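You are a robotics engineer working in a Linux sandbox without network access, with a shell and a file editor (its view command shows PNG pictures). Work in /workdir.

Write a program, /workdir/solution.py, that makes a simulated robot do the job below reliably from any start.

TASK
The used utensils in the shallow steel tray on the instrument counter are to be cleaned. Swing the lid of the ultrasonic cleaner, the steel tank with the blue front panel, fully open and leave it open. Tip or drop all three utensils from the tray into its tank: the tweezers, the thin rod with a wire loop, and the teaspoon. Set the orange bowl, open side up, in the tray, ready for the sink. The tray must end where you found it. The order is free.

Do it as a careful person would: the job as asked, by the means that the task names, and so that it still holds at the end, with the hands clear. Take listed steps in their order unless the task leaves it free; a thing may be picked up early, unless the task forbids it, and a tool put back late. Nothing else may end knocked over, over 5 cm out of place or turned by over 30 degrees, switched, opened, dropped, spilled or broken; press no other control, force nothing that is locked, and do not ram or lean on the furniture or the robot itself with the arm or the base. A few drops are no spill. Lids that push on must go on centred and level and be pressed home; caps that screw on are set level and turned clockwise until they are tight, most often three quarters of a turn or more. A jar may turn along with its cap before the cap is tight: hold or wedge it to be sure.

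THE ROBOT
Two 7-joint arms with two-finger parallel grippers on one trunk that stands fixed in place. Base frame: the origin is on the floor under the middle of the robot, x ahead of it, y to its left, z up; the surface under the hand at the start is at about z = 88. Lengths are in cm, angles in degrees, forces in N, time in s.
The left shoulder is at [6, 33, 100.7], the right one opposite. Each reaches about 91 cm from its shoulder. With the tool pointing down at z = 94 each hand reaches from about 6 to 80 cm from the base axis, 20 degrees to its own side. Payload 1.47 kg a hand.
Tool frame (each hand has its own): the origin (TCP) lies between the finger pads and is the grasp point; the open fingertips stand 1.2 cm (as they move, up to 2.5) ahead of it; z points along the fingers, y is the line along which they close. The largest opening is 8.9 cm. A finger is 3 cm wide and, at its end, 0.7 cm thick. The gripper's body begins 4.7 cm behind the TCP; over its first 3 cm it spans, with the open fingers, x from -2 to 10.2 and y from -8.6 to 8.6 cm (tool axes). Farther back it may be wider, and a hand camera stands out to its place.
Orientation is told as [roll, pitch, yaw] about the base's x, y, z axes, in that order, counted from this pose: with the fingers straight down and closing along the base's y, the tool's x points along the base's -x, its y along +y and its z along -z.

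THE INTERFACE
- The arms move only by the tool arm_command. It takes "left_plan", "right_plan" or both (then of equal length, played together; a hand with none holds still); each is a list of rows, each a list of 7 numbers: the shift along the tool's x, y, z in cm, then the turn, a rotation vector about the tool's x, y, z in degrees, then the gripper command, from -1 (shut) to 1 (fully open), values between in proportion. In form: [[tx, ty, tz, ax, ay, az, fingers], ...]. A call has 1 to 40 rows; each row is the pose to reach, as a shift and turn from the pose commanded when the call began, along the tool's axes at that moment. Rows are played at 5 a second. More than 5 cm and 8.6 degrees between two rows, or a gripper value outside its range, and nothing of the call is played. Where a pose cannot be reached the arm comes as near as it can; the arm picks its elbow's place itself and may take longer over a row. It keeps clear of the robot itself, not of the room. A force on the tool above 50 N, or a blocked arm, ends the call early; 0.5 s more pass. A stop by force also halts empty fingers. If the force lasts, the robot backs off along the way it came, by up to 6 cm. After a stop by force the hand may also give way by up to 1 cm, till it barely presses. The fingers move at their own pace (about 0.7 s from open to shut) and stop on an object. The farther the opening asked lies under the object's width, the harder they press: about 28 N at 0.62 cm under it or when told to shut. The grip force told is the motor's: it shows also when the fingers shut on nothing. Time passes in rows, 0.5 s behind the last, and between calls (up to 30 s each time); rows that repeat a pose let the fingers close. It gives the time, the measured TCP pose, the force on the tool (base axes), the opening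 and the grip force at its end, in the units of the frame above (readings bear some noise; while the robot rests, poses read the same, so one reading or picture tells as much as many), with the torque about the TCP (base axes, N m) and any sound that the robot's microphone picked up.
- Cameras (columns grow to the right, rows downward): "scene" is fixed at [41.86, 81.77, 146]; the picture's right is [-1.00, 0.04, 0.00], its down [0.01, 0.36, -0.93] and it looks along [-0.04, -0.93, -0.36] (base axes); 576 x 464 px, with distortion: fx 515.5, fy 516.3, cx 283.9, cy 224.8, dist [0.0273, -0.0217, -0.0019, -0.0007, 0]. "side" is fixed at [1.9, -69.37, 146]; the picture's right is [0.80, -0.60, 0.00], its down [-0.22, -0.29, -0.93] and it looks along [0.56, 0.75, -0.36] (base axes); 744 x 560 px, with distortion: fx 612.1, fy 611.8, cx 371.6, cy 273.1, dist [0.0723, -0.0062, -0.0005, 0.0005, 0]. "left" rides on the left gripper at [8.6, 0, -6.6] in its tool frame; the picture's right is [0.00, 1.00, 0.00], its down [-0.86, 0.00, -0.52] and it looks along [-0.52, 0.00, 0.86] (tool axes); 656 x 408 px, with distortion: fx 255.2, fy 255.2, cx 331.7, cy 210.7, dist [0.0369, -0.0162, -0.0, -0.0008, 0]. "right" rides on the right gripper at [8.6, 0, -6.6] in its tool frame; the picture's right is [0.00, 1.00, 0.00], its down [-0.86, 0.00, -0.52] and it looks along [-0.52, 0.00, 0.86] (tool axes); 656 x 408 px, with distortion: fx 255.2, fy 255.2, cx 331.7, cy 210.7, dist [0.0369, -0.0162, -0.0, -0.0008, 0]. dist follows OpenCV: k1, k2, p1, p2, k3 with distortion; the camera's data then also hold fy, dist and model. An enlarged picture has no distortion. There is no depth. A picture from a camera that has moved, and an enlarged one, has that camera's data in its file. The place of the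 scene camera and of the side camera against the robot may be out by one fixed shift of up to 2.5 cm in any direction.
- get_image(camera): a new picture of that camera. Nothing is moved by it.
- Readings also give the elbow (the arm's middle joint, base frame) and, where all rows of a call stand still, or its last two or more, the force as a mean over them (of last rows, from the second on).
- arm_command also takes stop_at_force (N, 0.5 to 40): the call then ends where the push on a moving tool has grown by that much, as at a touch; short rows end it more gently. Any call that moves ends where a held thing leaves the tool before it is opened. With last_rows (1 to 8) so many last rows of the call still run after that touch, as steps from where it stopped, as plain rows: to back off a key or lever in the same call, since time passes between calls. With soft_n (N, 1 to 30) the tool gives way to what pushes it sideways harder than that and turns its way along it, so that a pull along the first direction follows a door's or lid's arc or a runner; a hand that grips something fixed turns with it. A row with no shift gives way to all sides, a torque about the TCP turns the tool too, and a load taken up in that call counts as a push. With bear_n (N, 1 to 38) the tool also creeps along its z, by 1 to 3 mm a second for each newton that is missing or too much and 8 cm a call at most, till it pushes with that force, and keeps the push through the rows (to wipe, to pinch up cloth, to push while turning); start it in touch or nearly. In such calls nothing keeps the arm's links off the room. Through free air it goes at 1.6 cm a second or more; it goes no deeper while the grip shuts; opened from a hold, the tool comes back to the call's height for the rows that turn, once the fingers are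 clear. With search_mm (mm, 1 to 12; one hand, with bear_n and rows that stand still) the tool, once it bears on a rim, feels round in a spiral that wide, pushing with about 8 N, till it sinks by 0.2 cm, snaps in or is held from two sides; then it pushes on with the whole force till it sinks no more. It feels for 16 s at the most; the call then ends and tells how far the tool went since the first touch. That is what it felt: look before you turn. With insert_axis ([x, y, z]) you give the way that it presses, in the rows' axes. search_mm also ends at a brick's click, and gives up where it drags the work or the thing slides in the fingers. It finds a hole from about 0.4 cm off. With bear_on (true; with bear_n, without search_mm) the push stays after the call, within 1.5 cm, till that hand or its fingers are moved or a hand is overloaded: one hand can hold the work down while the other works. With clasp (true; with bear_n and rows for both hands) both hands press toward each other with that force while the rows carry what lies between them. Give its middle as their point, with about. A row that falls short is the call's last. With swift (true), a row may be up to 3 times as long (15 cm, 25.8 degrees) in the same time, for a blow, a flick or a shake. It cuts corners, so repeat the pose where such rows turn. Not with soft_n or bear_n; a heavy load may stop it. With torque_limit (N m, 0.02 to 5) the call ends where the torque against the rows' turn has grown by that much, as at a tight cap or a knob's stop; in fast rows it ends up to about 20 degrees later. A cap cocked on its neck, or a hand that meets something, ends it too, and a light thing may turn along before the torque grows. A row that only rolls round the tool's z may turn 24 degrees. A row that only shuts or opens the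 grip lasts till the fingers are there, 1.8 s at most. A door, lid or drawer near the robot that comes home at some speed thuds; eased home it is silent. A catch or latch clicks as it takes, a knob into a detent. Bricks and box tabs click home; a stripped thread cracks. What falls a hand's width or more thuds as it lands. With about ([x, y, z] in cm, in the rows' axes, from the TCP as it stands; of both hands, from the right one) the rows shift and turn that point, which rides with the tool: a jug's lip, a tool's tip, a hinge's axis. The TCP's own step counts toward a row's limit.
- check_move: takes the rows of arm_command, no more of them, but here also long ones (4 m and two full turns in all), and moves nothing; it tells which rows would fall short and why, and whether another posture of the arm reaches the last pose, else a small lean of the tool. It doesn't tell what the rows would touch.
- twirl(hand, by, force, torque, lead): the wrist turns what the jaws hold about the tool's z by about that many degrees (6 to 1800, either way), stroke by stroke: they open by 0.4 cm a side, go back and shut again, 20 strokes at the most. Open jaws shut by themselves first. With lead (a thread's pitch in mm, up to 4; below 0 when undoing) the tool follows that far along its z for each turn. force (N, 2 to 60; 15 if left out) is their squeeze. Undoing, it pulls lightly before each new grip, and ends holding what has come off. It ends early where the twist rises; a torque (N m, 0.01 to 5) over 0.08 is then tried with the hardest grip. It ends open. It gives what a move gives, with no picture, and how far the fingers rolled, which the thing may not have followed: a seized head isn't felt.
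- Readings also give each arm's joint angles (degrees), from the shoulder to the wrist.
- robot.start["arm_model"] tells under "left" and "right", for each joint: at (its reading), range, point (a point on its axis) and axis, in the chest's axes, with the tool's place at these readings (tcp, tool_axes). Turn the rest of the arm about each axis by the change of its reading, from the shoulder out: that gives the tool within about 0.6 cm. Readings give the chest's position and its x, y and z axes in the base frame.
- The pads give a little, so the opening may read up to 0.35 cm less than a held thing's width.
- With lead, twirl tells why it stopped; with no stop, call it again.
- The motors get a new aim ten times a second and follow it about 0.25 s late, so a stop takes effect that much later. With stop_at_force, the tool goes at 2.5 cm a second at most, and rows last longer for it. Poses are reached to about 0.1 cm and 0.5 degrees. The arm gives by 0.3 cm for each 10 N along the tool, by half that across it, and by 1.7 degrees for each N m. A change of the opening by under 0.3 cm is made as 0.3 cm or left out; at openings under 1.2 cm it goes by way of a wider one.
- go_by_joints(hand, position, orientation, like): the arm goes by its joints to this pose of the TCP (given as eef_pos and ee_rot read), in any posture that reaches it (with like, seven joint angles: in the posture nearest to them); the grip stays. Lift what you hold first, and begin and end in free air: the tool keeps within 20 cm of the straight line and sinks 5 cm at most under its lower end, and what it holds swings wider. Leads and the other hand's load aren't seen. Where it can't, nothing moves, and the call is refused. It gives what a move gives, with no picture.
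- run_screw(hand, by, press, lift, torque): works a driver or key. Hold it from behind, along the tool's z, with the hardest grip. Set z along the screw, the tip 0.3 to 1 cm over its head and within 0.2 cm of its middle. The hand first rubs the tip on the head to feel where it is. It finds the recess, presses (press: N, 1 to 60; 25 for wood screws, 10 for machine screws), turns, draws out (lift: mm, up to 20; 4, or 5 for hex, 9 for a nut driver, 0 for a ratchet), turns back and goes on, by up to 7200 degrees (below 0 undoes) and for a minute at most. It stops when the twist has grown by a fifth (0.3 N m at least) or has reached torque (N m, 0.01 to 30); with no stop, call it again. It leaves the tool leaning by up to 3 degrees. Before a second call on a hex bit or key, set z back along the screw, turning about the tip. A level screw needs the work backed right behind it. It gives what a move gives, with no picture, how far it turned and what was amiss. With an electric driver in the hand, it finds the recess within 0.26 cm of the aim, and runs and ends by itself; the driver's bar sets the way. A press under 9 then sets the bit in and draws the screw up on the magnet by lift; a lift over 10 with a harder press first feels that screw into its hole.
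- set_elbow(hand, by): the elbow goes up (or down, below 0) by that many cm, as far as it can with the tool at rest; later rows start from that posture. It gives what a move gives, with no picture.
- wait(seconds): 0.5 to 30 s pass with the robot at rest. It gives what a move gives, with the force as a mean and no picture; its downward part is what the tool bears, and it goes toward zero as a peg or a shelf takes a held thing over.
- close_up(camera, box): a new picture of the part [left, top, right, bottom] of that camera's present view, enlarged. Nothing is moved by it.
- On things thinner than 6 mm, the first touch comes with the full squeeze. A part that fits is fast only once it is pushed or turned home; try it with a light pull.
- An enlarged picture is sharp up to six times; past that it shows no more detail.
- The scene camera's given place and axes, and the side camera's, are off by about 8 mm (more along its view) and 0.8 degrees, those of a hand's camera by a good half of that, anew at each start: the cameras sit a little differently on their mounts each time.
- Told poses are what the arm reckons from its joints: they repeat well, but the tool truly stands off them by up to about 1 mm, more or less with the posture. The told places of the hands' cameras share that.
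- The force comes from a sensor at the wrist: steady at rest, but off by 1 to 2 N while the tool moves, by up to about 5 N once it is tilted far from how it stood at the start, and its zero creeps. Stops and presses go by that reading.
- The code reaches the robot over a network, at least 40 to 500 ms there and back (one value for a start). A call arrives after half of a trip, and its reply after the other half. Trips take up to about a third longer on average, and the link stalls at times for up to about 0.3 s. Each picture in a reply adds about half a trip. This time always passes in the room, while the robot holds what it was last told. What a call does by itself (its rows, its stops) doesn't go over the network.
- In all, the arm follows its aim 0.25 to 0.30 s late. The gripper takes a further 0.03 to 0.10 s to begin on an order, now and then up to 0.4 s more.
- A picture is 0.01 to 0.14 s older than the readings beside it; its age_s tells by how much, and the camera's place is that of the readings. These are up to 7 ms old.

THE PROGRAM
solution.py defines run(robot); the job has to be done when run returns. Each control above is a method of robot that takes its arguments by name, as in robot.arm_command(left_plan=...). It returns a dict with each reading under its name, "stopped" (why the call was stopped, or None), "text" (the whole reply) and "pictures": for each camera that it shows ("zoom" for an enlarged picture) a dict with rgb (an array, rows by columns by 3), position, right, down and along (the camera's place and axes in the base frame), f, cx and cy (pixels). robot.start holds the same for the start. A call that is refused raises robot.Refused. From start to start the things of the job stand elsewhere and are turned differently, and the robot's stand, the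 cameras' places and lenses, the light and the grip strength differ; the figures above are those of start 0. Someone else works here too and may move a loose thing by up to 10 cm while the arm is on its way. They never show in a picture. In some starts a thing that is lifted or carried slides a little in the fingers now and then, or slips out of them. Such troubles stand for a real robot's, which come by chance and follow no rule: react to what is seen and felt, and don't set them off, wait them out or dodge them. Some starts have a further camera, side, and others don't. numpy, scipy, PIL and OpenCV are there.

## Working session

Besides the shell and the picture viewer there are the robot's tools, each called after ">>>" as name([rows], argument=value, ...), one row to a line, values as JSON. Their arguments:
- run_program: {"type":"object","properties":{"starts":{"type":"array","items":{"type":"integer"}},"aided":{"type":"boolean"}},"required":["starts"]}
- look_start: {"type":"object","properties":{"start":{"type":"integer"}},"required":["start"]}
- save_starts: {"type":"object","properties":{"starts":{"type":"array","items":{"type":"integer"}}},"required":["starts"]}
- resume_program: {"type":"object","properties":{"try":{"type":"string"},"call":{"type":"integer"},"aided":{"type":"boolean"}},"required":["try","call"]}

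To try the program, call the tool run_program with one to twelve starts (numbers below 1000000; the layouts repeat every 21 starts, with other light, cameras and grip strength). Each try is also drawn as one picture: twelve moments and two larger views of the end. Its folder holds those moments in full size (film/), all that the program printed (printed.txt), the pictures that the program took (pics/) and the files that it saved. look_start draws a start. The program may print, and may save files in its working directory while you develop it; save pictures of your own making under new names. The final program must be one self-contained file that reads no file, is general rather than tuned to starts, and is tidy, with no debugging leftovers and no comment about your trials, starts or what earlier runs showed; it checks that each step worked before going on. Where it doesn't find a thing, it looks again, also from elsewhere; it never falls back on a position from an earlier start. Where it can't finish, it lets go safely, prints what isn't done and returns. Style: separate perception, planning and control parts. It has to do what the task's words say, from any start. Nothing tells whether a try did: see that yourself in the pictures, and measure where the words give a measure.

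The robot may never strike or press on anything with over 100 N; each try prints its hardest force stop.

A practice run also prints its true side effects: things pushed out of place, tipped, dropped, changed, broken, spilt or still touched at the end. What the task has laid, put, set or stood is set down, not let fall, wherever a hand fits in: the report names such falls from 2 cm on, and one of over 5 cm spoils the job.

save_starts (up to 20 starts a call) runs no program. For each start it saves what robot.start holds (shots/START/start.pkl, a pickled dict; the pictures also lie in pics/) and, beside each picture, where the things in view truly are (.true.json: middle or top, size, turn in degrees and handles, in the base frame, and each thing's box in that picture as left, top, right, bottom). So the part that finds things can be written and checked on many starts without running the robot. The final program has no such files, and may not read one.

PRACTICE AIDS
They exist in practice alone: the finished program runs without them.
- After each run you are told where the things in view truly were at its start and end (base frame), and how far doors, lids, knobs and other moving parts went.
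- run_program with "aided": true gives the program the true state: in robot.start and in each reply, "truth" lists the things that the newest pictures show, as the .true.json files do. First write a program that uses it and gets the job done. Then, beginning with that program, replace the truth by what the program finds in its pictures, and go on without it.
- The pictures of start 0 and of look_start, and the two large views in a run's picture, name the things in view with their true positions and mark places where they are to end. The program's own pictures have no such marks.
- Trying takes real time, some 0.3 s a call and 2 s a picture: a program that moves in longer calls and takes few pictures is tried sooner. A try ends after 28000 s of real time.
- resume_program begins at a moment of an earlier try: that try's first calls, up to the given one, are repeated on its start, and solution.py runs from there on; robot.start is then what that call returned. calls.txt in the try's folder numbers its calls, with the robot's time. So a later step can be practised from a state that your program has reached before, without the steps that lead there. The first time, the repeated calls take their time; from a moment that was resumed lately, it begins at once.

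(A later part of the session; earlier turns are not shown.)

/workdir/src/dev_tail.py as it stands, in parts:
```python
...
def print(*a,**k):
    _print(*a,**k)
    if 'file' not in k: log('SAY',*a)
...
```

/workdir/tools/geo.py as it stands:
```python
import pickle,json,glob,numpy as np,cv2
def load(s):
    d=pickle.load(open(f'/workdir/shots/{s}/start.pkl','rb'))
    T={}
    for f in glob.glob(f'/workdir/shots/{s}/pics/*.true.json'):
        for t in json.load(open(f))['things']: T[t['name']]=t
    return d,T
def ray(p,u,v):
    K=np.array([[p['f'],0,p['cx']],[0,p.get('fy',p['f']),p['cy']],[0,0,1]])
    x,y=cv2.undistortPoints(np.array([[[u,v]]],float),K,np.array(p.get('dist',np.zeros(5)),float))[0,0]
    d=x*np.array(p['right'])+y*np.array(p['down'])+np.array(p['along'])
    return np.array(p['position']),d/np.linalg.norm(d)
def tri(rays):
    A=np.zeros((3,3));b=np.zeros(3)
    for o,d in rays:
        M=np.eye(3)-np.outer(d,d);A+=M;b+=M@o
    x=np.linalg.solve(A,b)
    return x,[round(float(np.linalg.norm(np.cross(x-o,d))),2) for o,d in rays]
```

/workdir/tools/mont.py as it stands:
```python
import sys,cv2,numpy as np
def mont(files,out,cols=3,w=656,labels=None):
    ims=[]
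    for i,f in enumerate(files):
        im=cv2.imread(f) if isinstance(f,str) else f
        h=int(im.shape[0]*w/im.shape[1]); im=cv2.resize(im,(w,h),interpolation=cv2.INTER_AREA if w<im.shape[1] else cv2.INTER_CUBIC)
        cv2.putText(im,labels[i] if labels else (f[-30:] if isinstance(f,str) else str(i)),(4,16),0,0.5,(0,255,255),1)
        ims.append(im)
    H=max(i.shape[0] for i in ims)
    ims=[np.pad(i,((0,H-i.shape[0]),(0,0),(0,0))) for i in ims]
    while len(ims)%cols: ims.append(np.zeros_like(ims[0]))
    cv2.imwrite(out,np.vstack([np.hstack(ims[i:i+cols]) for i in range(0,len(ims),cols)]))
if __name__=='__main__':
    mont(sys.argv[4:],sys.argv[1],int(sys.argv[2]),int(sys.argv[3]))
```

```bash
cd /workdir; cat src/60_job.py src/dev_tail.py tools/lib.py tools/shots.py
```

```text
# ======================================================================================
# The job
# ======================================================================================

class Job:
    """What is known of the things so far, and the steps of the work."""

    def __init__(self, robot):
        self.arms = Arms(robot)
        self.eyes = Eyes(robot, self.arms)
        self.first_views = {hand: self.eyes.view(hand, robot.start["pictures"][hand]) for hand in HANDS}
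        self.cleaner = self.tray = self.tray_home = self.bowl = None
        self.waiting = set(Utensil.PARTS)      # utensils that aren't in the tank yet
        self.lost_at = {}                      # where a utensil slipped out of the fingers
        self.misses = []                       # utensils as seen where a pinch caught nothing
        self.bowl_set = False

    # ---- Getting about ---------------------------------------------------------------

    def tall(self):
        return [CABINET] + ([self.cleaner.body(), self.cleaner.lid()] if self.cleaner else [])

    def low(self):
        return ([self.tray.walls()] if self.tray else []) + ([self.bowl.solid()] if self.bowl else [])

    def travel(self, hand, goal, gap=None, held=np.zeros((0, 3)), step=3.5):
        """Takes the hand, and the points that it holds, round all that is known to be in the way."""
        arms = self.arms
        if gap is not None and gap < arms.asked_gap[hand] - 0.05:
            arms.grip(hand, gap)
        solids = self.tall() + self.low() + [COUNTER, hand_solid(arms.pose(other(hand)), arms.gap(other(hand)))]
        points = np.vstack([hand_points(round(arms.gap(hand), 1)), held])
        route = plan_route(hand, arms.pose(hand), goal, points, solids)
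        if route is None:
            raise Trouble(f"there is no free way for the {hand} hand")
        arms.move(hand, route, step)
        if gap is not None and gap > arms.asked_gap[hand] + 0.05:
            arms.grip(hand, gap)

    def park(self, hand):
        """Takes the hand aside and the arm into its usual posture."""
        pose, rest = self.arms.pose(hand), rest_pose(hand)
        if norm(pose.p - rest.p) < 1.0 and pose.angle_to(rest) < 4.0:
            return
        try:
            self.travel(hand, Pose(rest.p, tool_axes(180, *lean_of(pose))))
        except Trouble:
            if self.arms.pose(hand).p[2] < 118 or self.arms.pose(hand).p[0] > 42:
                raise
        self.arms.swing(hand, rest, REST_JOINTS)

    def views_of(self, hand, target, height, base_yaw, points=None):
        """Pictures of a place from one side after another; enlarged to the points, if given."""
        self.park(other(hand))
        for pose in plan_views(hand, target, height, easy_yaws(hand, target, base_yaw), self.tall()):
            self.travel(hand, pose, MAX_GAP)
            yield self.eyes.look(hand) if points is None else self.eyes.look_closely(hand, points)

    # ---- Finding the things ----------------------------------------------------------

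    def survey(self):
        views = []
        for hand in HANDS:
            self.arms.swing(hand, survey_pose(hand), SURVEY_JOINTS)
            self.arms.grip(hand, MAX_GAP)
            pair = [self.eyes.look(hand)] + [self.first_views[hand]] * (self.first_views[hand].gap > MAX_GAP - 0.1)
            self.eyes.calibrate(hand, pair)
            views += pair
        for aside, z in ((28, 126), (10, 132), (None, None)):
            self.cleaner = self.cleaner or find_cleaner(views)
            self.tray = self.tray_home = self.tray or find_tray(views)
            self.bowl = self.bowl or (self.tray and find_bowl(views, self.tray))
            if (self.cleaner and self.tray and self.bowl) or aside is None:
                break
            for hand in HANDS:
                self.travel(hand, survey_pose(hand, aside, z))
                views.append(self.eyes.look(hand))
                self.park(hand)
        if not (self.cleaner and self.tray):
            raise Trouble("the cleaner or the tray wasn't found")

    # ---- The lid ---------------------------------------------------------------------

    def open_lid(self, attempt):
        plans = plan_lid(self.cleaner)
        if not plans:
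            raise Trouble("the lid is out of reach")
        hold, push = plans[min(attempt // 2 * 3, len(plans) - 1)]
        self.park(push.hand)
        try:
            self.take_knob(hold)
            hold, push = hold.on(self.cleaner), push.on(self.cleaner)
            self.hand_over(hold, push)
            self.push_open(push)
        except Trouble:
            self.leave_lid(hold.on(self.cleaner), push.on(self.cleaner))
            if not self.lid_is_open():
                raise
        else:
            if not self.lid_is_open():
                raise Trouble("the lid fell shut")

    def take_knob(self, hold):
        hand = hold.hand
        for _ in range(3):
            self.travel(hand, hold.on(self.cleaner).pose(0).backed(7), KNOB_GAP)
            seen = find_knob(self.eyes.look(hand), self.cleaner)
            if seen is None:
                raise Trouble("the knob isn't where it was")
            shift, self.cleaner = norm(seen.pose.p - self.cleaner.pose.p), seen
            if shift < 1.0:
                break
        hold = hold.on(self.cleaner)
        self.arms.move(hand, [hold.pose(0).backed(6.5)])
        if self.arms.feel(hand, [hold.pose(0)], 6):
            raise Trouble("the hand met something on its way to the knob")
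        if abs(self.arms.grip(hand, 0) - 2 * Cleaner.KNOB_RADIUS) > 0.6:
            raise Trouble("the fingers missed the knob")

    def hand_over(self, hold, push):
        """Lifts the lid by its knob, then lets it rest on the other hand's fingers."""
        arms = self.arms
        self.cleaner.lid_angle = HANDOVER_ANGLE
        arms.move(hold.hand, [hold.pose(angle) for angle in np.arange(4, HANDOVER_ANGLE + 1, 4)])
        entry = push.entry()
        self.travel(push.hand, entry[0], 0)
        if not arms.holding(hold.hand):
            raise Dropped("the knob slipped out of the fingers")
        arms.feel(push.hand, entry[1:] + [push.pose(HANDOVER_ANGLE, 0.2)], 4)
        if norm(arms.pose(push.hand).p - push.pose(HANDOVER_ANGLE, 0.2).p) > 2.0:
            raise Trouble("the fingers didn't get under the lid")
        arms.grip(hold.hand, KNOB_GAP)
        arms.move(hold.hand, [arms.pose(hold.hand).backed(5)])
        self.park(hold.hand)

    def push_open(self, push):
        """Pushes the lid on till it is felt to stand at its stop."""
        arms, hand = self.arms, push.hand
        arms.feel(hand, [push.pose(angle) for angle in np.arange(HANDOVER_ANGLE + 5, 96, 5)], 12)
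        for force in (2.5, 5.0):
            if angle_reached(push, arms.pose(hand)) < 90:
                break
            touched = arms.feel(hand, [push.pose(Cleaner.OPEN_ANGLE + 6)], force, 0.1)
            if not touched:
                break
            if angle_reached(push, arms.pose(hand)) > Cleaner.OPEN_ANGLE - 2.5:
                self.cleaner.lid_angle = Cleaner.OPEN_ANGLE
                arms.move(hand, [arms.pose(hand).backed(8)])
                return
        raise Trouble("the lid wasn't felt at its stop")

    def leave_lid(self, hold, push):
        """Takes both hands off the lid, letting it down as far as they can."""
        arms = self.arms
        angle = angle_reached(push, arms.pose(push.hand))
        if norm(push.pose(angle).p - arms.pose(push.hand).p) < 12 and arms.pose(push.hand).angle_to(push.pose(angle)) < 5:
            back = [push.pose(a) for a in np.arange(angle, HANDOVER_ANGLE, -5)] + push.entry()[:1]
            arms.feel(push.hand, back, 8)
        if arms.holding(hold.hand):
            arms.feel(hold.hand, [hold.pose(a) for a in np.append(np.arange(angle_reached(hold, arms.pose(hold.hand)), 0, -4), 0)], 10)
        if arms.asked_gap[hold.hand] == 0 or norm(arms.pose(hold.hand).p - hold.pose(0).p) < 6:
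            arms.grip(hold.hand, KNOB_GAP)
            arms.move(hold.hand, [arms.pose(hold.hand).backed(6)])

    def lid_is_open(self):
        """Looks with both hands off the lid, which then either lies shut or leans on its stop."""
        for hand in HANDS:
            self.park(hand)
        hand = utensil_hand(self.cleaner)
        self.cleaner.lid_angle = Cleaner.OPEN_ANGLE
        self.travel(hand, survey_pose(hand), MAX_GAP)
        if not tank_is_open(self.eyes.look(hand), self.cleaner):
            self.cleaner.lid_angle = 0.0
        return self.cleaner.lid_angle > 0

    # ---- The utensils ----------------------------------------------------------------

    def look_in_tray(self, hand, kinds):
        """The utensils of those kinds that lie in the tray; looks from a second side if any is missing."""
        found, views = [], []
        for view in islice(self.views_of(hand, self.tray.pose.p, 18, self.tray.pose.yaw, self.tray.walls().edge_points(5)), 3):
            views.append(view)
            self.tray = find_tray(views, self.tray.pose.p, 16) or self.tray
            found = find_utensils(kinds, views, self.tray, self.tray.pose.p, 12, self.tray.holds)
            if found or (len(views) > 1 and not self.waiting):
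                break
        return found

    def search_counter(self, hand, kind):
        """Looks for a utensil round the place where it slipped, or else round the tray."""
        place = Pose(self.lost_at.get(kind, self.tray.pose.p)).at_height(COUNTER_Z).p
        body, views = self.cleaner.body(), []
        for _ in range(20):
            if body.distance([place + UP]) < 5:
                place += direction(bearing(self.tray.pose.p - place))
        for view in islice(self.views_of(hand, place, 22, 90), 4):
            views.append(view)
            if len(views) > 1:
                found = find_utensils([kind], views, self.tray, place, 20, lambda p: body.distance([p + UP]) > 0)
                if found:
                    return found
        return []

    def empty_tray(self, attempt):
        hand = utensil_hand(self.cleaner)
        while self.waiting:
            found = self.look_in_tray(hand, self.waiting)
            for kind in sorted(self.waiting):
                found = found or self.search_counter(hand, kind)
            if not found:
                raise Trouble("no more utensils were found")
            pinches = [plan_pinch(hand, utensil, self.low() + [u.solid() for u in found if u is not utensil], self.tall())
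                       for utensil in found]
            if not any(pinches):
                raise Trouble("no utensil can be reached")
            pinch = self.take_utensil(max(filter(None, pinches), key=lambda pinch: pinch.score))
            self.drop_utensil(pinch)

    def take_utensil(self, pinch):
        arms, hand = self.arms, pinch.hand
        self.travel(hand, pinch.lookout(), pinch.gap)
        seen = follow_utensil(self.eyes.look_closely(hand, pinch.utensil.solid().edge_points(5)), pinch.utensil)
        if seen is None:
            raise Trouble(f"the {pinch.utensil.kind} isn't where it was")
        pinch = pinch.on(seen)
        arms.move(hand, [pinch.pose.backed(4.5)], 1.5)
        if not arms.feel(hand, [pinch.pose.backed(0.4)], 4):
            arms.feel(hand, [pinch.pose.raised(-0.5)], 3, 0.1)
        arms.move(hand, [arms.pose(hand).raised(0.07)])
        arms.grip(hand, 0)
        pinch.pose = arms.pose(hand)
        if not arms.holding(hand):
            arms.grip(hand, pinch.gap)
            arms.move(hand, [pinch.pose.backed(6)], 1.5)
            self.misses.append(seen)
            raise Trouble(f"the fingers missed the {seen.kind}")
        return pinch

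    def drop_utensil(self, pinch):
        arms, hand, kind = self.arms, pinch.hand, pinch.utensil.kind
        held = pinch.pose.into(pinch.utensil.solid().edge_points(2))
        try:
            arms.move(hand, [pinch.pose.backed(4.5)], 1.0)
            drop = plan_drop(hand, self.cleaner, held)
            if drop is None:
                raise Trouble("the tank is out of reach")
            self.travel(hand, drop.raised(8), held=held, step=2.5)
            if arms.holding(hand):
                arms.feel(hand, [drop], 4)
            if not arms.holding(hand):
                raise Dropped(f"the {kind} slipped out of the fingers")
            arms.grip(hand, 3.0)
            self.waiting.remove(kind)
            arms.move(hand, [drop.raised(8)])
        except Dropped:
            self.lost_at[kind] = arms.pose(hand).p
            arms.move(hand, [arms.pose(hand).backed(4)])
            raise

    # ---- The bowl --------------------------------------------------------------------

    def look_for_bowl(self):
        place = (self.bowl or self.tray).pose.p
        hand = min(HANDS, key=lambda hand: norm(place - SHOULDER[hand]) - 10 * (hand == "left"))
        views = []
        for view in islice(self.views_of(hand, place, 22, 90), 4):
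            views.append(view)
            bowl = find_bowl(views, self.tray) if len(views) > 1 else None
            if bowl:
                self.bowl = bowl
                return views
        raise Trouble("the bowl wasn't found")

    def bowl_stands_in_tray(self):
        return self.bowl.tilt < 8 and self.tray.holds(self.bowl.pose.p, 4.8)

    def set_bowl(self, attempt):
        self.look_for_bowl()
        if not self.bowl_stands_in_tray():
            self.carry_bowl(self.take_bowl())
            self.look_for_bowl()
        self.bowl_set = self.bowl_stands_in_tray()
        if not self.bowl_set:
            raise Trouble("the bowl doesn't stand in the tray")

    def take_bowl(self):
        arms = self.arms
        for _ in range(5):
            hold = plan_bowl(self.bowl, self.tray, self.tall())
            if hold is None:
                raise Trouble("the bowl is out of reach")
            self.park(other(hold.hand))
            if all(self.bowl_stays(hold, distance) for distance in (9.0, 3.5)):
                break
        else:
            raise Trouble("the bowl doesn't stay in one place")
        pose = hold.pose(self.bowl.pose)
        arms.feel(hold.hand, [pose.backed(3.3), pose], 3)
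        if norm(arms.pose(hold.hand).p - pose.p) > 0.8 or not 0.2 < arms.grip(hold.hand, 0) < 1.5:
            arms.grip(hold.hand, RIM_GAP)
            arms.move(hold.hand, [pose.backed(6)], 1.0)
            raise Trouble("the fingers missed the bowl's rim")
        return hold

    def bowl_stays(self, hold, distance):
        """Comes that near to the hold and tells whether the bowl is still where it was."""
        pose = hold.pose(self.bowl.pose).backed(distance)
        if distance > 5:
            self.travel(hold.hand, pose, RIM_GAP)
        else:
            self.arms.move(hold.hand, [pose], 1.5)
        seen = follow_bowl(self.eyes.look(hold.hand), self.bowl)
        if seen and norm(seen.pose.p - self.bowl.pose.p) < 0.7:
            self.bowl = seen
            return True
        self.bowl = seen or self.bowl
        self.arms.move(hold.hand, [pose.raised(6)])
        self.look_for_bowl()
        return False

    def carry_bowl(self, hold):
        arms, hand = self.arms, hold.hand
        way = plan_carry(self.bowl, self.tray, self.tall())
        try:
            arms.move(hand, [hold.pose(way[0])], 0.7)
            arms.move(hand, [hold.pose(pose) for pose in way[1:]], 2.0)
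            if not arms.holding(hand):
                raise Dropped("the bowl slipped out of the fingers")
            arms.feel(hand, [hold.pose(Pose(self.tray.pose.p).raised(Tray.FLOOR - 0.8))], 2.5, 0.2)
        finally:
            if arms.holding(hand) and arms.pose(hand).p[2] > hold.pose(self.bowl.pose).p[2] + 1.5:
                arms.feel(hand, [arms.pose(hand).raised(-CARRY_HEIGHT - 1)], 2.5, 0.2)
            arms.grip(hand, RIM_GAP)
            self.bowl = Bowl(Pose((arms.pose(hand) * hold.on_bowl.inverse()).p).at_height(COUNTER_Z))
            arms.move(hand, [arms.pose(hand).backed(6)], 1.0)

    # ---- The whole -------------------------------------------------------------------

    def persist(self, step, attempts):
        """Runs a step till it works or the attempts are spent; tells whether it worked."""
        for attempt in range(attempts):
            try:
                step(attempt)
                return True
            except Trouble as trouble:
                print(f"Trying again, since {trouble}.")
        return False

    def do(self):
        self.survey()
        if self.persist(self.open_lid, 5):
            if self.persist(self.empty_tray, 10):
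                self.persist(self.set_bowl, 5)
        for hand in HANDS:
            self.park(hand)


def run(robot):
    Job(robot).do()


import pickle as _pk
_logf=open('log.txt','w');_shots=[];_T={}
def log(*a):
    print(*[np.round(x,2) if isinstance(x,np.ndarray) else x for x in a],file=_logf,flush=True)
class _Spy:
    def __init__(s,r): s._r=r;s.start=r.start;s.Refused=r.Refused;s.n=0;s.T={}; s._t(r.start)
    def _t(s,l):
        for t in l.get('truth',[]):
            _T[t['name']]=t
            if not any(k in t['name'] for k in('used','teaspoon','bowl','jug','lid')) and t['name']!='ultrasonic cleaner': continue
            v=(t['centre'],t.get('yaw'),t.get('tilt'),t.get('now'))
            o=s.T.get(t['name'])
            if o is None or np.abs(np.subtract(o[0],v[0])).max()>0.15 or np.abs(np.subtract([x or 0 for x in o[1:]],[x or 0 for x in v[1:]])).max()>1.5:
                s.T[t['name']]=v;log('      truth',t['name'],*v)
    def __getattr__(s,k):
        f=getattr(s._r,k)
        def g(**kw):
            l=f(**kw);s.n+=1
            if k in('arm_command','go_by_joints','set_elbow','wait'):
                for h in HANDS:
                    if h+'_plan' in kw or kw.get('hand')==h or k=='wait':
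                        log(f'  #{s.n}',l['t'],h[0],len(kw.get(h+'_plan',[])),l[h+'_eef_pos'],[round(a) for a in l[h+'_ee_rot']],'F',l[h+'_ft_force'],'g',l[h+'_finger_gap'],'q',[round(q) for q in l[h+'_joint angles']],(l['stopped'] or '')[:75],*[(a[:40],str(l[a])[:60]) for a in l if not a.startswith(('left_','right_','chest','left j','right j','stopped')) and a not in('t','text','pictures','truth','stopped','arm_model')])
            else: log(f'  #{s.n}',k,*kw.values())
            s._t(l)
            return l
        return g
_view=Eyes.view
def _v(s,hand,picture):
    import inspect
    v=_view(s,hand,picture);tag='/'.join(f.function for f in inspect.stack()[1:5] if f.function not in('look','look_closely','views_of','persist','do','run','<module>'))
    _shots.append(dict(tag=tag,hand=hand,pic=picture,p=v.tool.p,R=v.tool.R,gap=v.gap,truth=dict(_T),n=s.robot.n));return v
Eyes.view=_v
def _show(x):
    if isinstance(x,list): return [_show(y) for y in x]
    if hasattr(x,'pose') and isinstance(x.pose,Pose): return (getattr(x,'kind',type(x).__name__),x.pose.p.round(2).tolist(),round(x.pose.yaw,1),*([round(x.tilt)] if hasattr(x,'tilt') else []))
    return x
def _wrap(name):
    f=globals()[name]
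    def g(*a,**k):
        r=f(*a,**k);log('SEE',name,_show(r),np.round(getattr(g,'debug',()),2) if name!='find_cleaner' else np.round(g.debug[:2],2));return r
    globals()[name]=g
NAMES={'tweezers':'used tweezers','rod':'used extractor','teaspoon':'teaspoon'}
if TRUE_SPOON:
    _cand=utensil_candidates
    def utensil_candidates(kind,views,middle,reach,z,yaws,allowed=None):
        c=_T[NAMES[kind]];p=Pose.upright(*c['centre'][:2],z,c['yaw'])
        return [(1.0,Utensil(kind,p))] if c['centre'][2]<93 and allowed(p) else []
for _n in('find_cleaner','find_knob','find_tray','find_bowl','follow_bowl','find_utensils','follow_utensil','tank_is_open'): _wrap(_n)
_print=print
def print(*a,**k):
    _print(*a,**k)
    if 'file' not in k: log('SAY',*a)
_run=run
def run(robot):
    try: _run(_Spy(robot))
    finally: _pk.dump(_shots,open('shots.pkl','wb'))
import sys,glob,time,pickle,os
sys.path.insert(0,'/workdir/tools')
for _f in sorted(glob.glob('/workdir/src/[0-4]*.py')): exec(compile(open(_f).read(),_f,'exec'),globals())
from geo import load
from mont import mont
from shots import shots
def tool_of(d,h): return Pose(d[h+'_eef_pos'],Rotation.from_euler('xyz',d[h+'_ee_rot'],degrees=True).as_matrix()@TOOL_DOWN)
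np.set_printoptions(precision=2,suppress=True,linewidth=200)
def t_cleaner(T): c=T['ultrasonic cleaner'];return Cleaner(Pose.upright(*c['centre'][:2],88,c['yaw']+90))
def t_pose(T,n): c=T[n];return Pose.upright(*c['centre'][:2],c['foot_top_z'][0],c['yaw'])
NAMES={'tweezers':'used tweezers','rod':'used extractor','teaspoon':'teaspoon'}
def runs(pat):
    R={}
    for s in shots(pat): R.setdefault(s['run'],[]).append(s)
    for r,S in R.items():
        M={h:find_mount([View(s['pic'],Pose(s['p'],s['R']),s['gap']) for s in S if s['hand']==h and s['tag'] in('start','survey')]) for h in HANDS}
        for s in S: s['view']=View(s['pic'],Pose(s['p'],s['R']),s['gap'],M[s['hand']])
        yield r,S
import pickle,glob,numpy as np,cv2,sys
sys.path.insert(0,'/workdir/tools')
from mont import mont
def shots(pat): 
    out=[]
    for f in sorted(glob.glob(f'/workdir/runs/{pat}/shots.pkl')):
        for s in pickle.load(open(f,'rb')): s['run']=f.split('/')[-2];out.append(s)
    return out
if __name__=='__main__':
    S=[s for s in shots(sys.argv[1]) if s['tag'] in sys.argv[2].split(',')]
    mont([np.ascontiguousarray(s['pic']['rgb'][:,:,::-1]) for s in S],'/workdir/v/a.png',int(sys.argv[3]),int(sys.argv[4]),[s['run'][4:]+' '+s['tag'] for s in S])
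```

```bash
cd /workdir; cut -c1-230 runs/011_start28/log.txt | head -150
```

```text
      truth ultrasonic cleaner lid [51.6, -8.3, 106.5] None None -0.0
      truth used tweezers [36.5, -5.0, 88.8] 93.0 0 None
      truth ultrasonic cleaner [51.7, -8.3, 97.0] -91.0 0 None
      truth used extractor [31.5, -5.0, 88.7] 93.0 0 None
      truth teaspoon [29.5, -5.0, 89.1] 90.0 0 None
      truth orange mask bowl [32.7, 20.6, 90.6] -151.0 0 None
      truth used instrument tray [34.0, -5.0, 89.2] 90.0 0 None
  #1 4.2 l 0 [36.01, 16.03, 125.93] [0, 45, 166] F [-0.5, 0.0, -0.4] g 8.87 q [43, -50, -1, 127, -22, 63, 30] 
      truth measuring jug [64.6, 20.6, 95.5] -170.0 0 None
  #2 5.2 l 2 [36.02, 16.03, 125.95] [0, 45, 166] F [-0.3, -0.2, -0.4] g 8.87 q [43, -50, -1, 127, -22, 63, 30] 
  #3 get_image left
  #4 9.7 r 0 [36.04, -16.01, 126.02] [0, 45, -166] F [1.0, -0.5, 1.4] g 8.87 q [43, -50, -1, 127, -23, 64, 31] 
  #5 10.7 r 2 [36.02, -16.0, 126.01] [0, 45, -166] F [1.1, -0.4, 1.4] g 8.87 q [43, -50, -1, 127, -23, 64, 30] 
  #6 get_image right
SEE find_cleaner ('Cleaner', [51.72, -8.45, 88.0], -0.5) [0.78 0.74]
SEE find_tray ('Tray', [34.12, -5.2, 88.0], 90.0) [0.73 0.33 0.27]
SEE find_bowl None [0.25 0.19 6.71]
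  #7 14.3 l 4 [35.96, 27.95, 125.94] [0, 45, 166] F [-0.4, -0.1, 0.1] g 8.87 q [42, -63, -12, 130, -25, 68, 18] 
  #8 get_image left
  #9 15.8 l 3 [35.92, 38.06, 126.06] [14, 43, -174] F [-0.5, 0.2, -0.2] g 8.87 q [37, -68, -22, 128, -25, 72, 18] 
  #10 17.3 l 0 [36.03, 38.01, 125.94] [0, 45, -180] F [-0.4, -0.2, -0.2] g 8.87 q [-1, -60, -6, 131, -1, 64, -6] 
  #11 18.8 r 4 [36.01, -28.02, 125.92] [0, 45, -166] F [1.4, -0.1, 1.5] g 8.87 q [42, -63, -13, 130, -25, 68, 18] 
  #12 get_image right
  #13 20.1 r 3 [35.89, -37.97, 126.08] [-14, 43, 174] F [1.8, -0.5, 1.3] g 8.87 q [37, -68, -22, 128, -25, 72, 18] 
  #14 21.7 r 0 [36.01, -37.97, 125.94] [0, 45, 180] F [1.6, 0.0, 1.5] g 8.87 q [-1, -60, -6, 131, -1, 64, -6] 
SEE find_bowl ('Bowl', [32.93, 20.42, 88.0], 0.0, 0) [0.21 0.19 3.46]
  #15 24.1 l 2 [36.01, 38.01, 125.98] [0, 45, -180] F [-0.4, -0.3, -0.4] g 5.47 q [0, -60, -7, 131, -1, 64, -6] 
  #16 27.4 l 13 [42.14, -3.76, 113.8] [0, 55, 135] F [-0.5, -0.1, -0.3] g 5.47 q [32, -25, 14, 139, 20, 10, -15] 
  #17 get_image left
SEE find_knob ('Cleaner', [51.76, -8.17, 88.0], -0.5) 0.97
  #18 28.4 l 1 [42.37, -3.7, 113.44] [0, 55, 135] F [-0.4, 0.0, -0.1] g 5.47 q [33, -24, 14, 140, 20, 10, -15] 
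  #19 31.8 l 14 [46.25, -7.55, 109.77] [0, 55, 135] F [-0.4, 0.2, -0.3] g 5.47 q [30, -11, 17, 134, 18, 1, -14] 
  #20 33.2 l 2 [46.21, -7.57, 109.76] [0, 55, 134] F [-0.2, -0.7, -0.1] g 2.75 q [32, -11, 16, 134, 19, 1, -16] 
  #21 35.9 l 10 [51.48, -7.61, 118.07] [29, 21, 154] F [-2.0, -0.6, -0.6] g 2.75 q [27, 9, 7, 82, 28, 67, -5] 
      truth ultrasonic cleaner lid [53.5, -8.3, 112.1] None None 39.9
  #22 37.5 r 2 [35.97, -38.0, 125.96] [0, 45, 180] F [1.3, -0.7, 1.2] g 0.0 q [-1, -60, -6, 131, -1, 64, -6] 
  #23 39.3 r 6 [36.66, -20.97, 115.53] [1, 75, -161] F [1.3, -0.2, 1.8] g 0.0 q [17, -80, 9, 177, 11, 8, -2] 
  #24 44.8 r 24 [46.65, -17.83, 113.97] [-1, 75, -163] F [1.8, -0.7, 2.1] g 0.0 q [18, -40, 6, 165, 9, -20, -3] 
  #25 46.2 l 2 [51.57, -7.56, 118.08] [29, 21, 154] F [0.1, -0.1, -0.2] g 5.53 q [27, 9, 7, 83, 28, 67, -5] 
  #26 47.2 l 2 [51.22, -4.63, 122.14] [29, 21, 154] F [0.0, -0.4, -0.8] g 5.53 q [24, 7, 6, 78, 28, 74, -5] 
  #27 52.9 r 22 [36.62, -20.96, 115.51] [1, 75, -161] F [1.2, -0.2, 1.8] g 0.0 q [18, -80, 8, 177, 10, 8, -2]  ('heard', 'thud')
      truth ultrasonic cleaner lid [51.5, -8.3, 106.5] None None -0.0
SAY Trying again, since there is no free way for the left hand.
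  #28 55.9 r 6 [36.13, -37.96, 126.03] [-49, 67, 147] F [1.2, -0.6, 2.2] g 0.0 q [11, -79, -22, 154, 9, 33, -13] 
  #29 57.4 r 0 [35.99, -38.01, 125.99] [0, 45, 180] F [1.3, -0.9, 1.8] g 0.0 q [-1, -60, -6, 131, -1, 64, -6] 
  #30 59.9 l 9 [42.1, -3.55, 113.8] [0, 55, 135] F [-0.3, 0.1, -0.3] g 5.53 q [31, -25, 15, 139, 21, 11, -16] 
  #31 get_image left
SEE find_knob ('Cleaner', [51.75, -8.17, 88.0], -0.5) 0.97
  #32 60.9 l 1 [42.41, -3.77, 113.49] [0, 55, 135] F [-0.5, -0.1, -0.3] g 5.53 q [31, -24, 15, 139, 21, 10, -16] 
  #33 64.1 l 13 [46.14, -7.54, 109.73] [0, 55, 135] F [-0.3, 0.3, -0.3] g 5.53 q [29, -11, 18, 134, 19, 1, -15] 
  #34 65.5 l 2 [46.15, -7.52, 109.77] [1, 55, 136] F [-0.5, -1.2, 0.1] g 2.75 q [30, -11, 18, 134, 19, 1, -15] 
  #35 68.1 l 10 [51.41, -7.58, 118.09] [29, 21, 154] F [-3.6, 2.3, -0.1] g 2.75 q [26, 9, 8, 83, 28, 67, -5] 
      truth ultrasonic cleaner lid [53.5, -8.3, 112.1] None None 39.5
  #36 70.1 r 6 [36.58, -20.93, 115.53] [0, 75, -161] F [1.5, -0.6, 1.4] g 0.0 q [17, -80, 9, 176, 11, 9, -3] 
  #37 75.8 r 25 [46.67, -17.82, 113.91] [0, 75, -162] F [1.2, -0.8, 2.6] g 0.0 q [18, -40, 6, 165, 9, -20, -4] 
  #38 77.2 l 2 [51.51, -7.66, 118.13] [29, 22, 154] F [0.0, 0.3, -0.1] g 5.53 q [26, 9, 8, 83, 27, 67, -5] 
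  #39 78.4 l 2 [51.13, -4.75, 122.26] [29, 22, 154] F [-0.6, -0.2, 0.0] g 5.53 q [24, 7, 7, 78, 28, 74, -5] 
  #40 84.0 r 22 [36.68, -20.98, 115.56] [0, 75, -162] F [1.4, -0.4, 1.7] g 0.0 q [18, -79, 8, 176, 10, 8, -2]  ('heard', 'thud')
      truth ultrasonic cleaner lid [51.5, -8.3, 106.5] None None -0.0
SAY Trying again, since there is no free way for the left hand.
  #41 87.2 r 6 [35.99, -38.02, 125.97] [-50, 66, 146] F [1.6, -0.2, 1.8] g 0.0 q [11, -80, -21, 154, 9, 33, -13] 
  #42 88.7 r 0 [36.01, -37.95, 125.98] [0, 45, -180] F [1.6, -0.9, 1.4] g 0.0 q [-1, -60, -6, 131, -1, 64, -6] 
  #43 91.4 l 9 [43.49, -2.4, 113.7] [0, 55, 120] F [-0.2, 0.4, 0.0] g 5.53 q [35, -23, 6, 134, 51, 23, -58] 
  #44 get_image left
SEE find_knob ('Cleaner', [51.77, -8.18, 88.0], -0.5) 0.97
  #45 92.4 l 1 [43.73, -2.88, 113.58] [0, 55, 120] F [-0.3, 0.1, -0.2] g 5.53 q [36, -22, 6, 133, 51, 22, -58] 
  #46 95.6 l 13 [46.35, -7.4, 109.79] [0, 55, 120] F [-0.4, 0.1, -0.1] g 5.53 q [40, -10, 6, 128, 58, 15, -65] 
  #47 97.0 l 2 [46.33, -7.39, 109.79] [0, 55, 120] F [-2.5, -1.1, -0.1] g 2.75 q [40, -10, 6, 128, 58, 15, -65] 
  #48 99.7 l 10 [51.6, -7.39, 118.01] [39, 26, 146] F [-2.4, 1.3, -0.3] g 2.75 q [28, 10, 0, 84, 44, 71, -25] 
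      truth ultrasonic cleaner lid [53.5, -8.3, 112.1] None None 40.0
  #49 101.5 r 6 [36.67, -20.91, 115.56] [0, 75, -162] F [1.5, -0.4, 1.9] g 0.0 q [17, -79, 9, 176, 11, 8, -2] 
  #50 106.9 r 24 [46.66, -17.9, 113.87] [0, 75, -162] F [1.7, -0.7, 1.6] g 0.0 q [18, -40, 6, 165, 9, -20, -4] 
  #51 108.4 l 2 [51.61, -7.4, 118.04] [38, 26, 146] F [-0.1, 0.2, 0.1] g 5.47 q [28, 10, 0, 84, 44, 71, -25] 
  #52 109.4 l 2 [51.97, -3.85, 121.5] [38, 26, 146] F [0.1, 0.2, -0.2] g 5.47 q [25, 9, -2, 80, 44, 78, -24] 
  #53 114.4 l 19 [36.04, 38.05, 126.08] [45, -3, 179] F [0.1, 0.0, -0.1] g 5.47 q [2, -12, -34, 87, 36, 126, -15] 
  #54 119.8 l 0 [36.01, 38.04, 126.02] [0, 45, -180] F [-0.3, -0.2, -0.2] g 5.47 q [-54, -31, 11, 100, -144, -76, 139] 
  #55 127.0 r 33 [58.26, -17.94, 120.23] [0, 75, -162] F [1.7, -0.9, 1.2] g 0.0 q [28, -20, -10, 140, 3, -15, -6] 
      truth ultrasonic cleaner lid [61.6, -8.4, 115.1] None None 99.9
  #56 130.7 r 27 [59.47, -17.95, 120.13] [0, 75, -161] F [0.9, -0.8, 1.1] g 0.0 q [33, -18, -16, 138, 1, -16, -6] stopped in row 15 (right hand): the force on the tool changed by as much as
  #57 132.2 r 3 [52.15, -20.44, 122.15] [0, 75, -162] F [1.7, -0.8, 1.6] g 0.0 q [24, -35, -8, 148, 2, -8, -6] 
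  #58 134.2 r 7 [35.92, -38.01, 126.0] [-50, 66, 146] F [1.0, -0.7, 1.7] g 0.0 q [14, -81, -23, 154, 4, 33, -8] 
  #59 135.6 r 0 [36.01, -37.98, 125.93] [0, 45, 180] F [1.2, -0.9, 0.9] g 0.0 q [-1, -60, -6, 131, -2, 63, -6] 
  #60 137.7 r 7 [35.97, -15.95, 126.1] [0, 45, -166] F [1.0, -1.1, 0.9] g 0.0 q [7, -54, 15, 128, 8, 60, 6] 
  #61 139.3 r 2 [35.89, -16.02, 126.11] [0, 45, -166] F [1.0, -1.1, 1.1] g 8.87 q [7, -54, 15, 128, 8, 60, 6] 
  #62 get_image right
SEE tank_is_open True [0.1  0.62]
  #63 142.6 r 12 [34.07, -4.53, 105.97] [0, 0, -90] F [-0.4, -0.6, -0.3] g 8.87 q [27, -16, 16, 118, 4, 78, -49] 
  #64 close_up right [235, 34, 435, 266]
SEE find_tray ('Tray', [34.03, -5.16, 88.0], 89.9) [0.72 0.69 0.38]
SEE find_utensils [('tweezers', [36.5, -5.0, 88.4], 93.0), ('teaspoon', [29.5, -5.0, 88.4], 90.0), ('rod', [31.5, -5.0, 88.4], 93.0)] []
  #65 148.0 r 2 [34.09, -4.58, 105.97] [0, 0, -90] F [-0.6, -0.6, -0.2] g 2.01 q [27, -16, 16, 117, 4, 78, -49] 
  #66 149.0 r 2 [35.49, -7.88, 99.97] [6, 0, -87] F [-0.1, -0.8, -0.1] g 2.01 q [26, -22, 14, 134, 2, 62, -54] 
  #67 close_up right [315, 66, 375, 223]
SEE follow_utensil ('tweezers', [36.5, -5.0, 88.4], 93.0) []
  #68 150.6 r 4 [35.79, -5.0, 95.51] [6, 0, -87] F [0.2, -0.4, -0.2] g 2.01 q [27, -15, 17, 135, 1, 55, -50] 
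  #69 153.0 r 9 [36.24, -5.0, 91.41] [6, 0, -87] F [-0.1, -0.9, 0.1] g 2.01 q [26, -11, 18, 138, -1, 47, -48] 
  #70 155.0 r 9 [36.31, -5.03, 90.95] [6, 0, -87] F [0.0, -0.9, 0.1] g 2.01 q [26, -10, 18, 139, -1, 46, -48] stopped in row 7 (right hand): the force on the tool changed by as much as 
  #71 155.8 r 1 [36.32, -5.01, 91.06] [6, 0, -87] F [0.1, -0.6, -0.5] g 2.01 q [26, -10, 18, 139, -1, 47, -48] 
  #72 157.2 r 2 [36.32, -5.01, 91.08] [6, 0, -87] F [0.2, -0.3, 0.2] g 1.04 q [26, -10, 18, 139, -1, 47, -48] 
  #73 158.9 r 5 [35.77, -4.98, 95.48] [6, 0, -87] F [0.3, -0.6, -0.3] g 1.0 q [27, -15, 18, 135, 0, 55, -50] 
      truth used tweezers [36.1, -5.0, 93.2] 94.0 1 None
  #74 162.9 r 16 [50.9, -7.96, 114.29] [0, 0, -91] F [-0.4, -0.3, -0.5] g 1.0 q [21, 10, 10, 76, -2, 94, -59] 
      truth used tweezers [50.9, -8.0, 112.0] 90.0 5 None
  #75 166.9 r 17 [50.81, -7.67, 106.31] [0, 0, -90] F [-0.5, -0.8, -0.5] g 1.0 q [20, 7, 10, 93, -1, 80, -60] 
      truth used tweezers [50.8, -7.7, 104.0] 90.0 5 None
  #76 168.1 r 2 [50.82, -7.67, 106.31] [0, 0, -90] F [-0.3, -0.5, -0.3] g 2.99 q [20, 7, 10, 93, -1, 80, -60] 
      truth used tweezers [51.1, -7.7, 97.8] 89.0 0 None
  #77 169.4 r 3 [50.86, -7.74, 114.28] [0, 0, -90] F [0.4, -1.0, -0.4] g 2.99 q [21, 10, 10, 75, -2, 95, -59] 
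  #78 171.9 r 9 [33.97, -4.52, 106.09] [0, 0, -90] F [0.0, -0.7, 0.1] g 2.99 q [26, -16, 16, 118, 5, 78, -49] 
  #79 173.3 r 2 [33.97, -4.55, 106.07] [0, 0, -90] F [0.0, -0.2, -0.5] g 8.87 q [26, -16, 16, 118, 5, 78, -49] 
  #80 close_up right [236, 34, 436, 266]
SEE find_tray ('Tray', [33.93, -5.11, 88.0], 89.9) [0.74 0.72 0.31]
SEE find_utensils [('teaspoon', [29.5, -5.0, 88.4], 90.0), ('rod', [31.5, -5.0, 88.4], 93.0)] []
  #81 177.5 r 2 [33.97, -4.55, 106.07] [0, 0, -90] F [0.0, -0.7, -0.5] g 1.24 q [26, -16, 16, 118, 5, 78, -49] 
  #82 178.7 r 3 [31.96, -8.27, 99.83] [-12, 0, -90] F [-0.5, 0.0, -0.9] g 1.28 q [25, -16, 12, 126, 10, 79, -56] 
  #83 close_up right [292, 9, 368, 237]
SEE follow_utensil ('teaspoon', [29.5, -5.0, 88.4], 90.0) []
  #84 180.3 r 4 [31.01, -5.5, 95.48] [-12, 0, -90] F [-0.4, -0.3, -0.4] g 1.28 q [27, -12, 15, 130, 11, 71, -53] 
  #85 182.7 r 9 [30.11, -5.5, 91.49] [-12, 0, -90] F [-0.2, -0.1, -0.4] g 1.24 q [28, -10, 16, 135, 12, 64, -54] 
  #86 185.1 r 10 [30.18, -5.51, 91.02] [-12, 0, -90] F [-0.8, -0.5, 0.2] g 1.24 q [28, -10, 16, 136, 12, 63, -54] stopped in row 9 (right hand): the force on the tool changed by as much as 
      truth teaspoon [29.6, -5.0, 89.1] 90.0 5 None
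  #87 185.9 r 1 [30.11, -5.4, 91.11] [-12, 0, -90] F [-0.3, -0.3, -0.6] g 1.28 q [28, -10, 16, 135, 12, 63, -53] 
  #88 187.2 r 2 [30.16, -5.48, 91.1] [-12, 0, -90] F [-0.8, -0.3, -0.8] g 0.71 q [28, -10, 16, 135, 12, 63, -53] 
      truth teaspoon [29.8, -5.0, 89.1] 90.0 8 None
  #89 188.8 r 5 [31.08, -5.46, 95.52] [-12, 0, -90] F [-0.5, 0.1, -1.2] g 0.71 q [27, -11, 15, 129, 11, 71, -53] 
      truth teaspoon [30.7, -5.0, 93.5] 90.0 8 None
  #90 193.3 r 18 [51.0, -8.47, 114.13] [0, 0, -91] F [-0.3, -0.6, -0.1] g 0.71 q [21, 10, 9, 76, -1, 94, -60] 
      truth teaspoon [51.0, -8.1, 112.1] 89.0 4 None
  #91 197.1 r 16 [50.96, -8.39, 106.29] [0, 0, -90] F [0.3, -0.6, -0.2] g 0.71 q [21, 7, 9, 93, -1, 80, -60] 
      truth teaspoon [51.0, -8.0, 104.3] 89.0 4 None
  #92 198.6 r 2 [50.94, -8.4, 106.26] [0, 0, -90] F [-0.1, -0.4, -0.3] g 2.99 q [21, 7, 9, 93, -1, 80, -60] 
      truth used tweezers [50.9, -7.7, 97.8] 90.0 0 None
      truth teaspoon [50.0, -11.7, 98.2] 96.0 28 None
  #93 199.8 r 3 [50.98, -8.33, 114.24] [0, 0, -90] F [0.0, -0.6, -0.2] g 2.99 q [21, 10, 9, 76, -2, 94, -60] 
  #94 202.3 r 9 [33.88, -4.49, 106.0] [0, 0, -90] F [-0.4, -0.2, -0.1] g 2.99 q [27, -16, 16, 118, 4, 78, -48] 
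  #95 203.7 r 2 [33.89, -4.51, 105.98] [0, 0, -90] F [-0.4, -0.3, -0.2] g 8.84 q [27, -16, 16, 118, 4, 78, -48] 
  #96 close_up right [234, 33, 435, 265]
SEE find_tray ('Tray', [34.08, -5.16, 88.0], 89.9) [0.75 0.73 0.31]
SEE find_utensils [('rod', [31.6, -5.0, 88.4], 92.0)] []
  #97 206.2 r 2 [33.9, -4.51, 105.98] [0, 0, -90] F [-0.3, -0.3, -0.1] g 1.63 q [27, -16, 16, 118, 4, 78, -48] 
  #98 207.5 r 3 [31.7, -7.74, 99.88] [0, 0, -88] F [-0.1, -0.6, 0.0] g 1.63 q [28, -23, 14, 134, 6, 69, -53] 
  #99 close_up right [319, 43, 379, 233]
SEE follow_utensil ('rod', [31.6, -5.0, 88.4], 92.0) []
  #100 209.2 r 4 [31.6, -4.99, 95.3] [0, 0, -88] F [-0.6, -0.9, -0.2] g 1.63 q [29, -17, 17, 136, 6, 60, -50] 
  #101 211.6 r 9 [31.67, -4.97, 91.29] [0, 0, -88] F [0.0, -0.4, -0.2] g 1.63 q [29, -14, 18, 140, 5, 53, -49] 
  #102 213.8 r 10 [31.61, -4.97, 90.83] [0, 0, -88] F [-0.1, -0.4, -0.2] g 1.63 q [29, -14, 18, 141, 6, 52, -49] stopped in row 8 (right hand): the force on the tool changed by as much as 
  #103 214.6 r 1 [31.62, -4.97, 90.94] [0, 0, -88] F [0.0, -0.5, -0.5] g 1.63 q [29, -14, 18, 141, 6, 52, -49] 
  #104 215.8 r 2 [31.62, -4.97, 90.94] [0, 0, -88] F [0.1, -0.5, -0.5] g 0.59 q [29, -14, 18, 141, 6, 52, -49] 
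      truth used extractor [31.7, -5.0, 88.7] 92.0 0 None
  #105 217.4 r 5 [31.63, -5.0, 95.42] [0, 0, -88] F [-0.2, -0.3, -0.5] g 0.59 q [29, -17, 17, 136, 6, 61, -50] 
```

```bash
cd /workdir; python3 - <<'E'
import pickle
d=pickle.load(open('shots/0/start.pkl','rb'))
for h in('left','right'):
    m=d['arm_model'][h]
    print(h); 
    for k,v in m.items(): print(' ',k,v)
E
ls runs
```

```text
left
  at [43.54, -13.31, -2.34, 69.85, -0.65, 123.34, -138.94]
  range [[-175.0, 175.0], [-116.0, 118.0], [-175.0, 175.0], [-3.0, 181.0], [-175.0, 175.0], [-95.0, 178.0], [-175.0, 175.0]]
  point [[6.0, 33.0, 0.0], [6.0, 33.0, 0.0], [1.11, 37.65, 28.51], [4.96, 34.28, 29.72], [23.39, 18.43, 55.06], [23.39, 18.43, 55.06], [29.15, 13.45, 45.38]]
  axis [[0.0, 0.0, -1.0], [0.6888, 0.7249, 0.0], [0.1669, -0.1586, -0.9732], [0.6595, 0.7517, -0.0094], [-0.6306, 0.5464, -0.5511], [0.6548, 0.7558, 0.0001], [-0.0014, 0.0011, 1.0]]
  slides [False, False, False, False, False, False, False]
  tcp [29.17, 13.43, 30.4]
  tool_axes [[-1.0, -0.0028, -0.0014], [-0.0028, 1.0, -0.0011], [0.0014, -0.0011, -1.0]]
right
  at [50.77, -19.44, -7.88, 74.92, -3.17, 124.36, -138.5]
  range [[-175.0, 175.0], [-116.0, 118.0], [-175.0, 175.0], [-3.0, 181.0], [-175.0, 175.0], [-95.0, 178.0], [-175.0, 175.0]]
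  point [[6.0, -33.0, 0.0], [6.0, -33.0, 0.0], [-0.17, -40.55, 27.63], [3.49, -37.21, 29.36], [21.69, -21.66, 55.06], [21.69, -21.66, 55.06], [27.37, -16.63, 45.35]]
  axis [[0.0, 0.0, 1.0], [-0.7746, 0.6325, 0.0], [-0.2105, -0.2578, 0.943], [-0.6855, 0.7267, 0.0456], [0.6182, 0.5478, 0.5637], [-0.6631, 0.7485, -0.0001], [-0.0006, -0.0007, -1.0]]
  slides [False, False, False, False, False, False, False]
  tcp [27.36, -16.64, 30.37]
  tool_axes [[-1.0, -0.0008, 0.0006], [-0.0008, 1.0, -0.0007], [-0.0006, -0.0007, -1.0]]
003_start0
004_start0
004_start1
004_start2
005_start0
006_start0
007_start0
008_start0
008_start18
008_start5
009_start12
010_start21
010_start24
010_start28
010_start39
011_start21
011_start28
```

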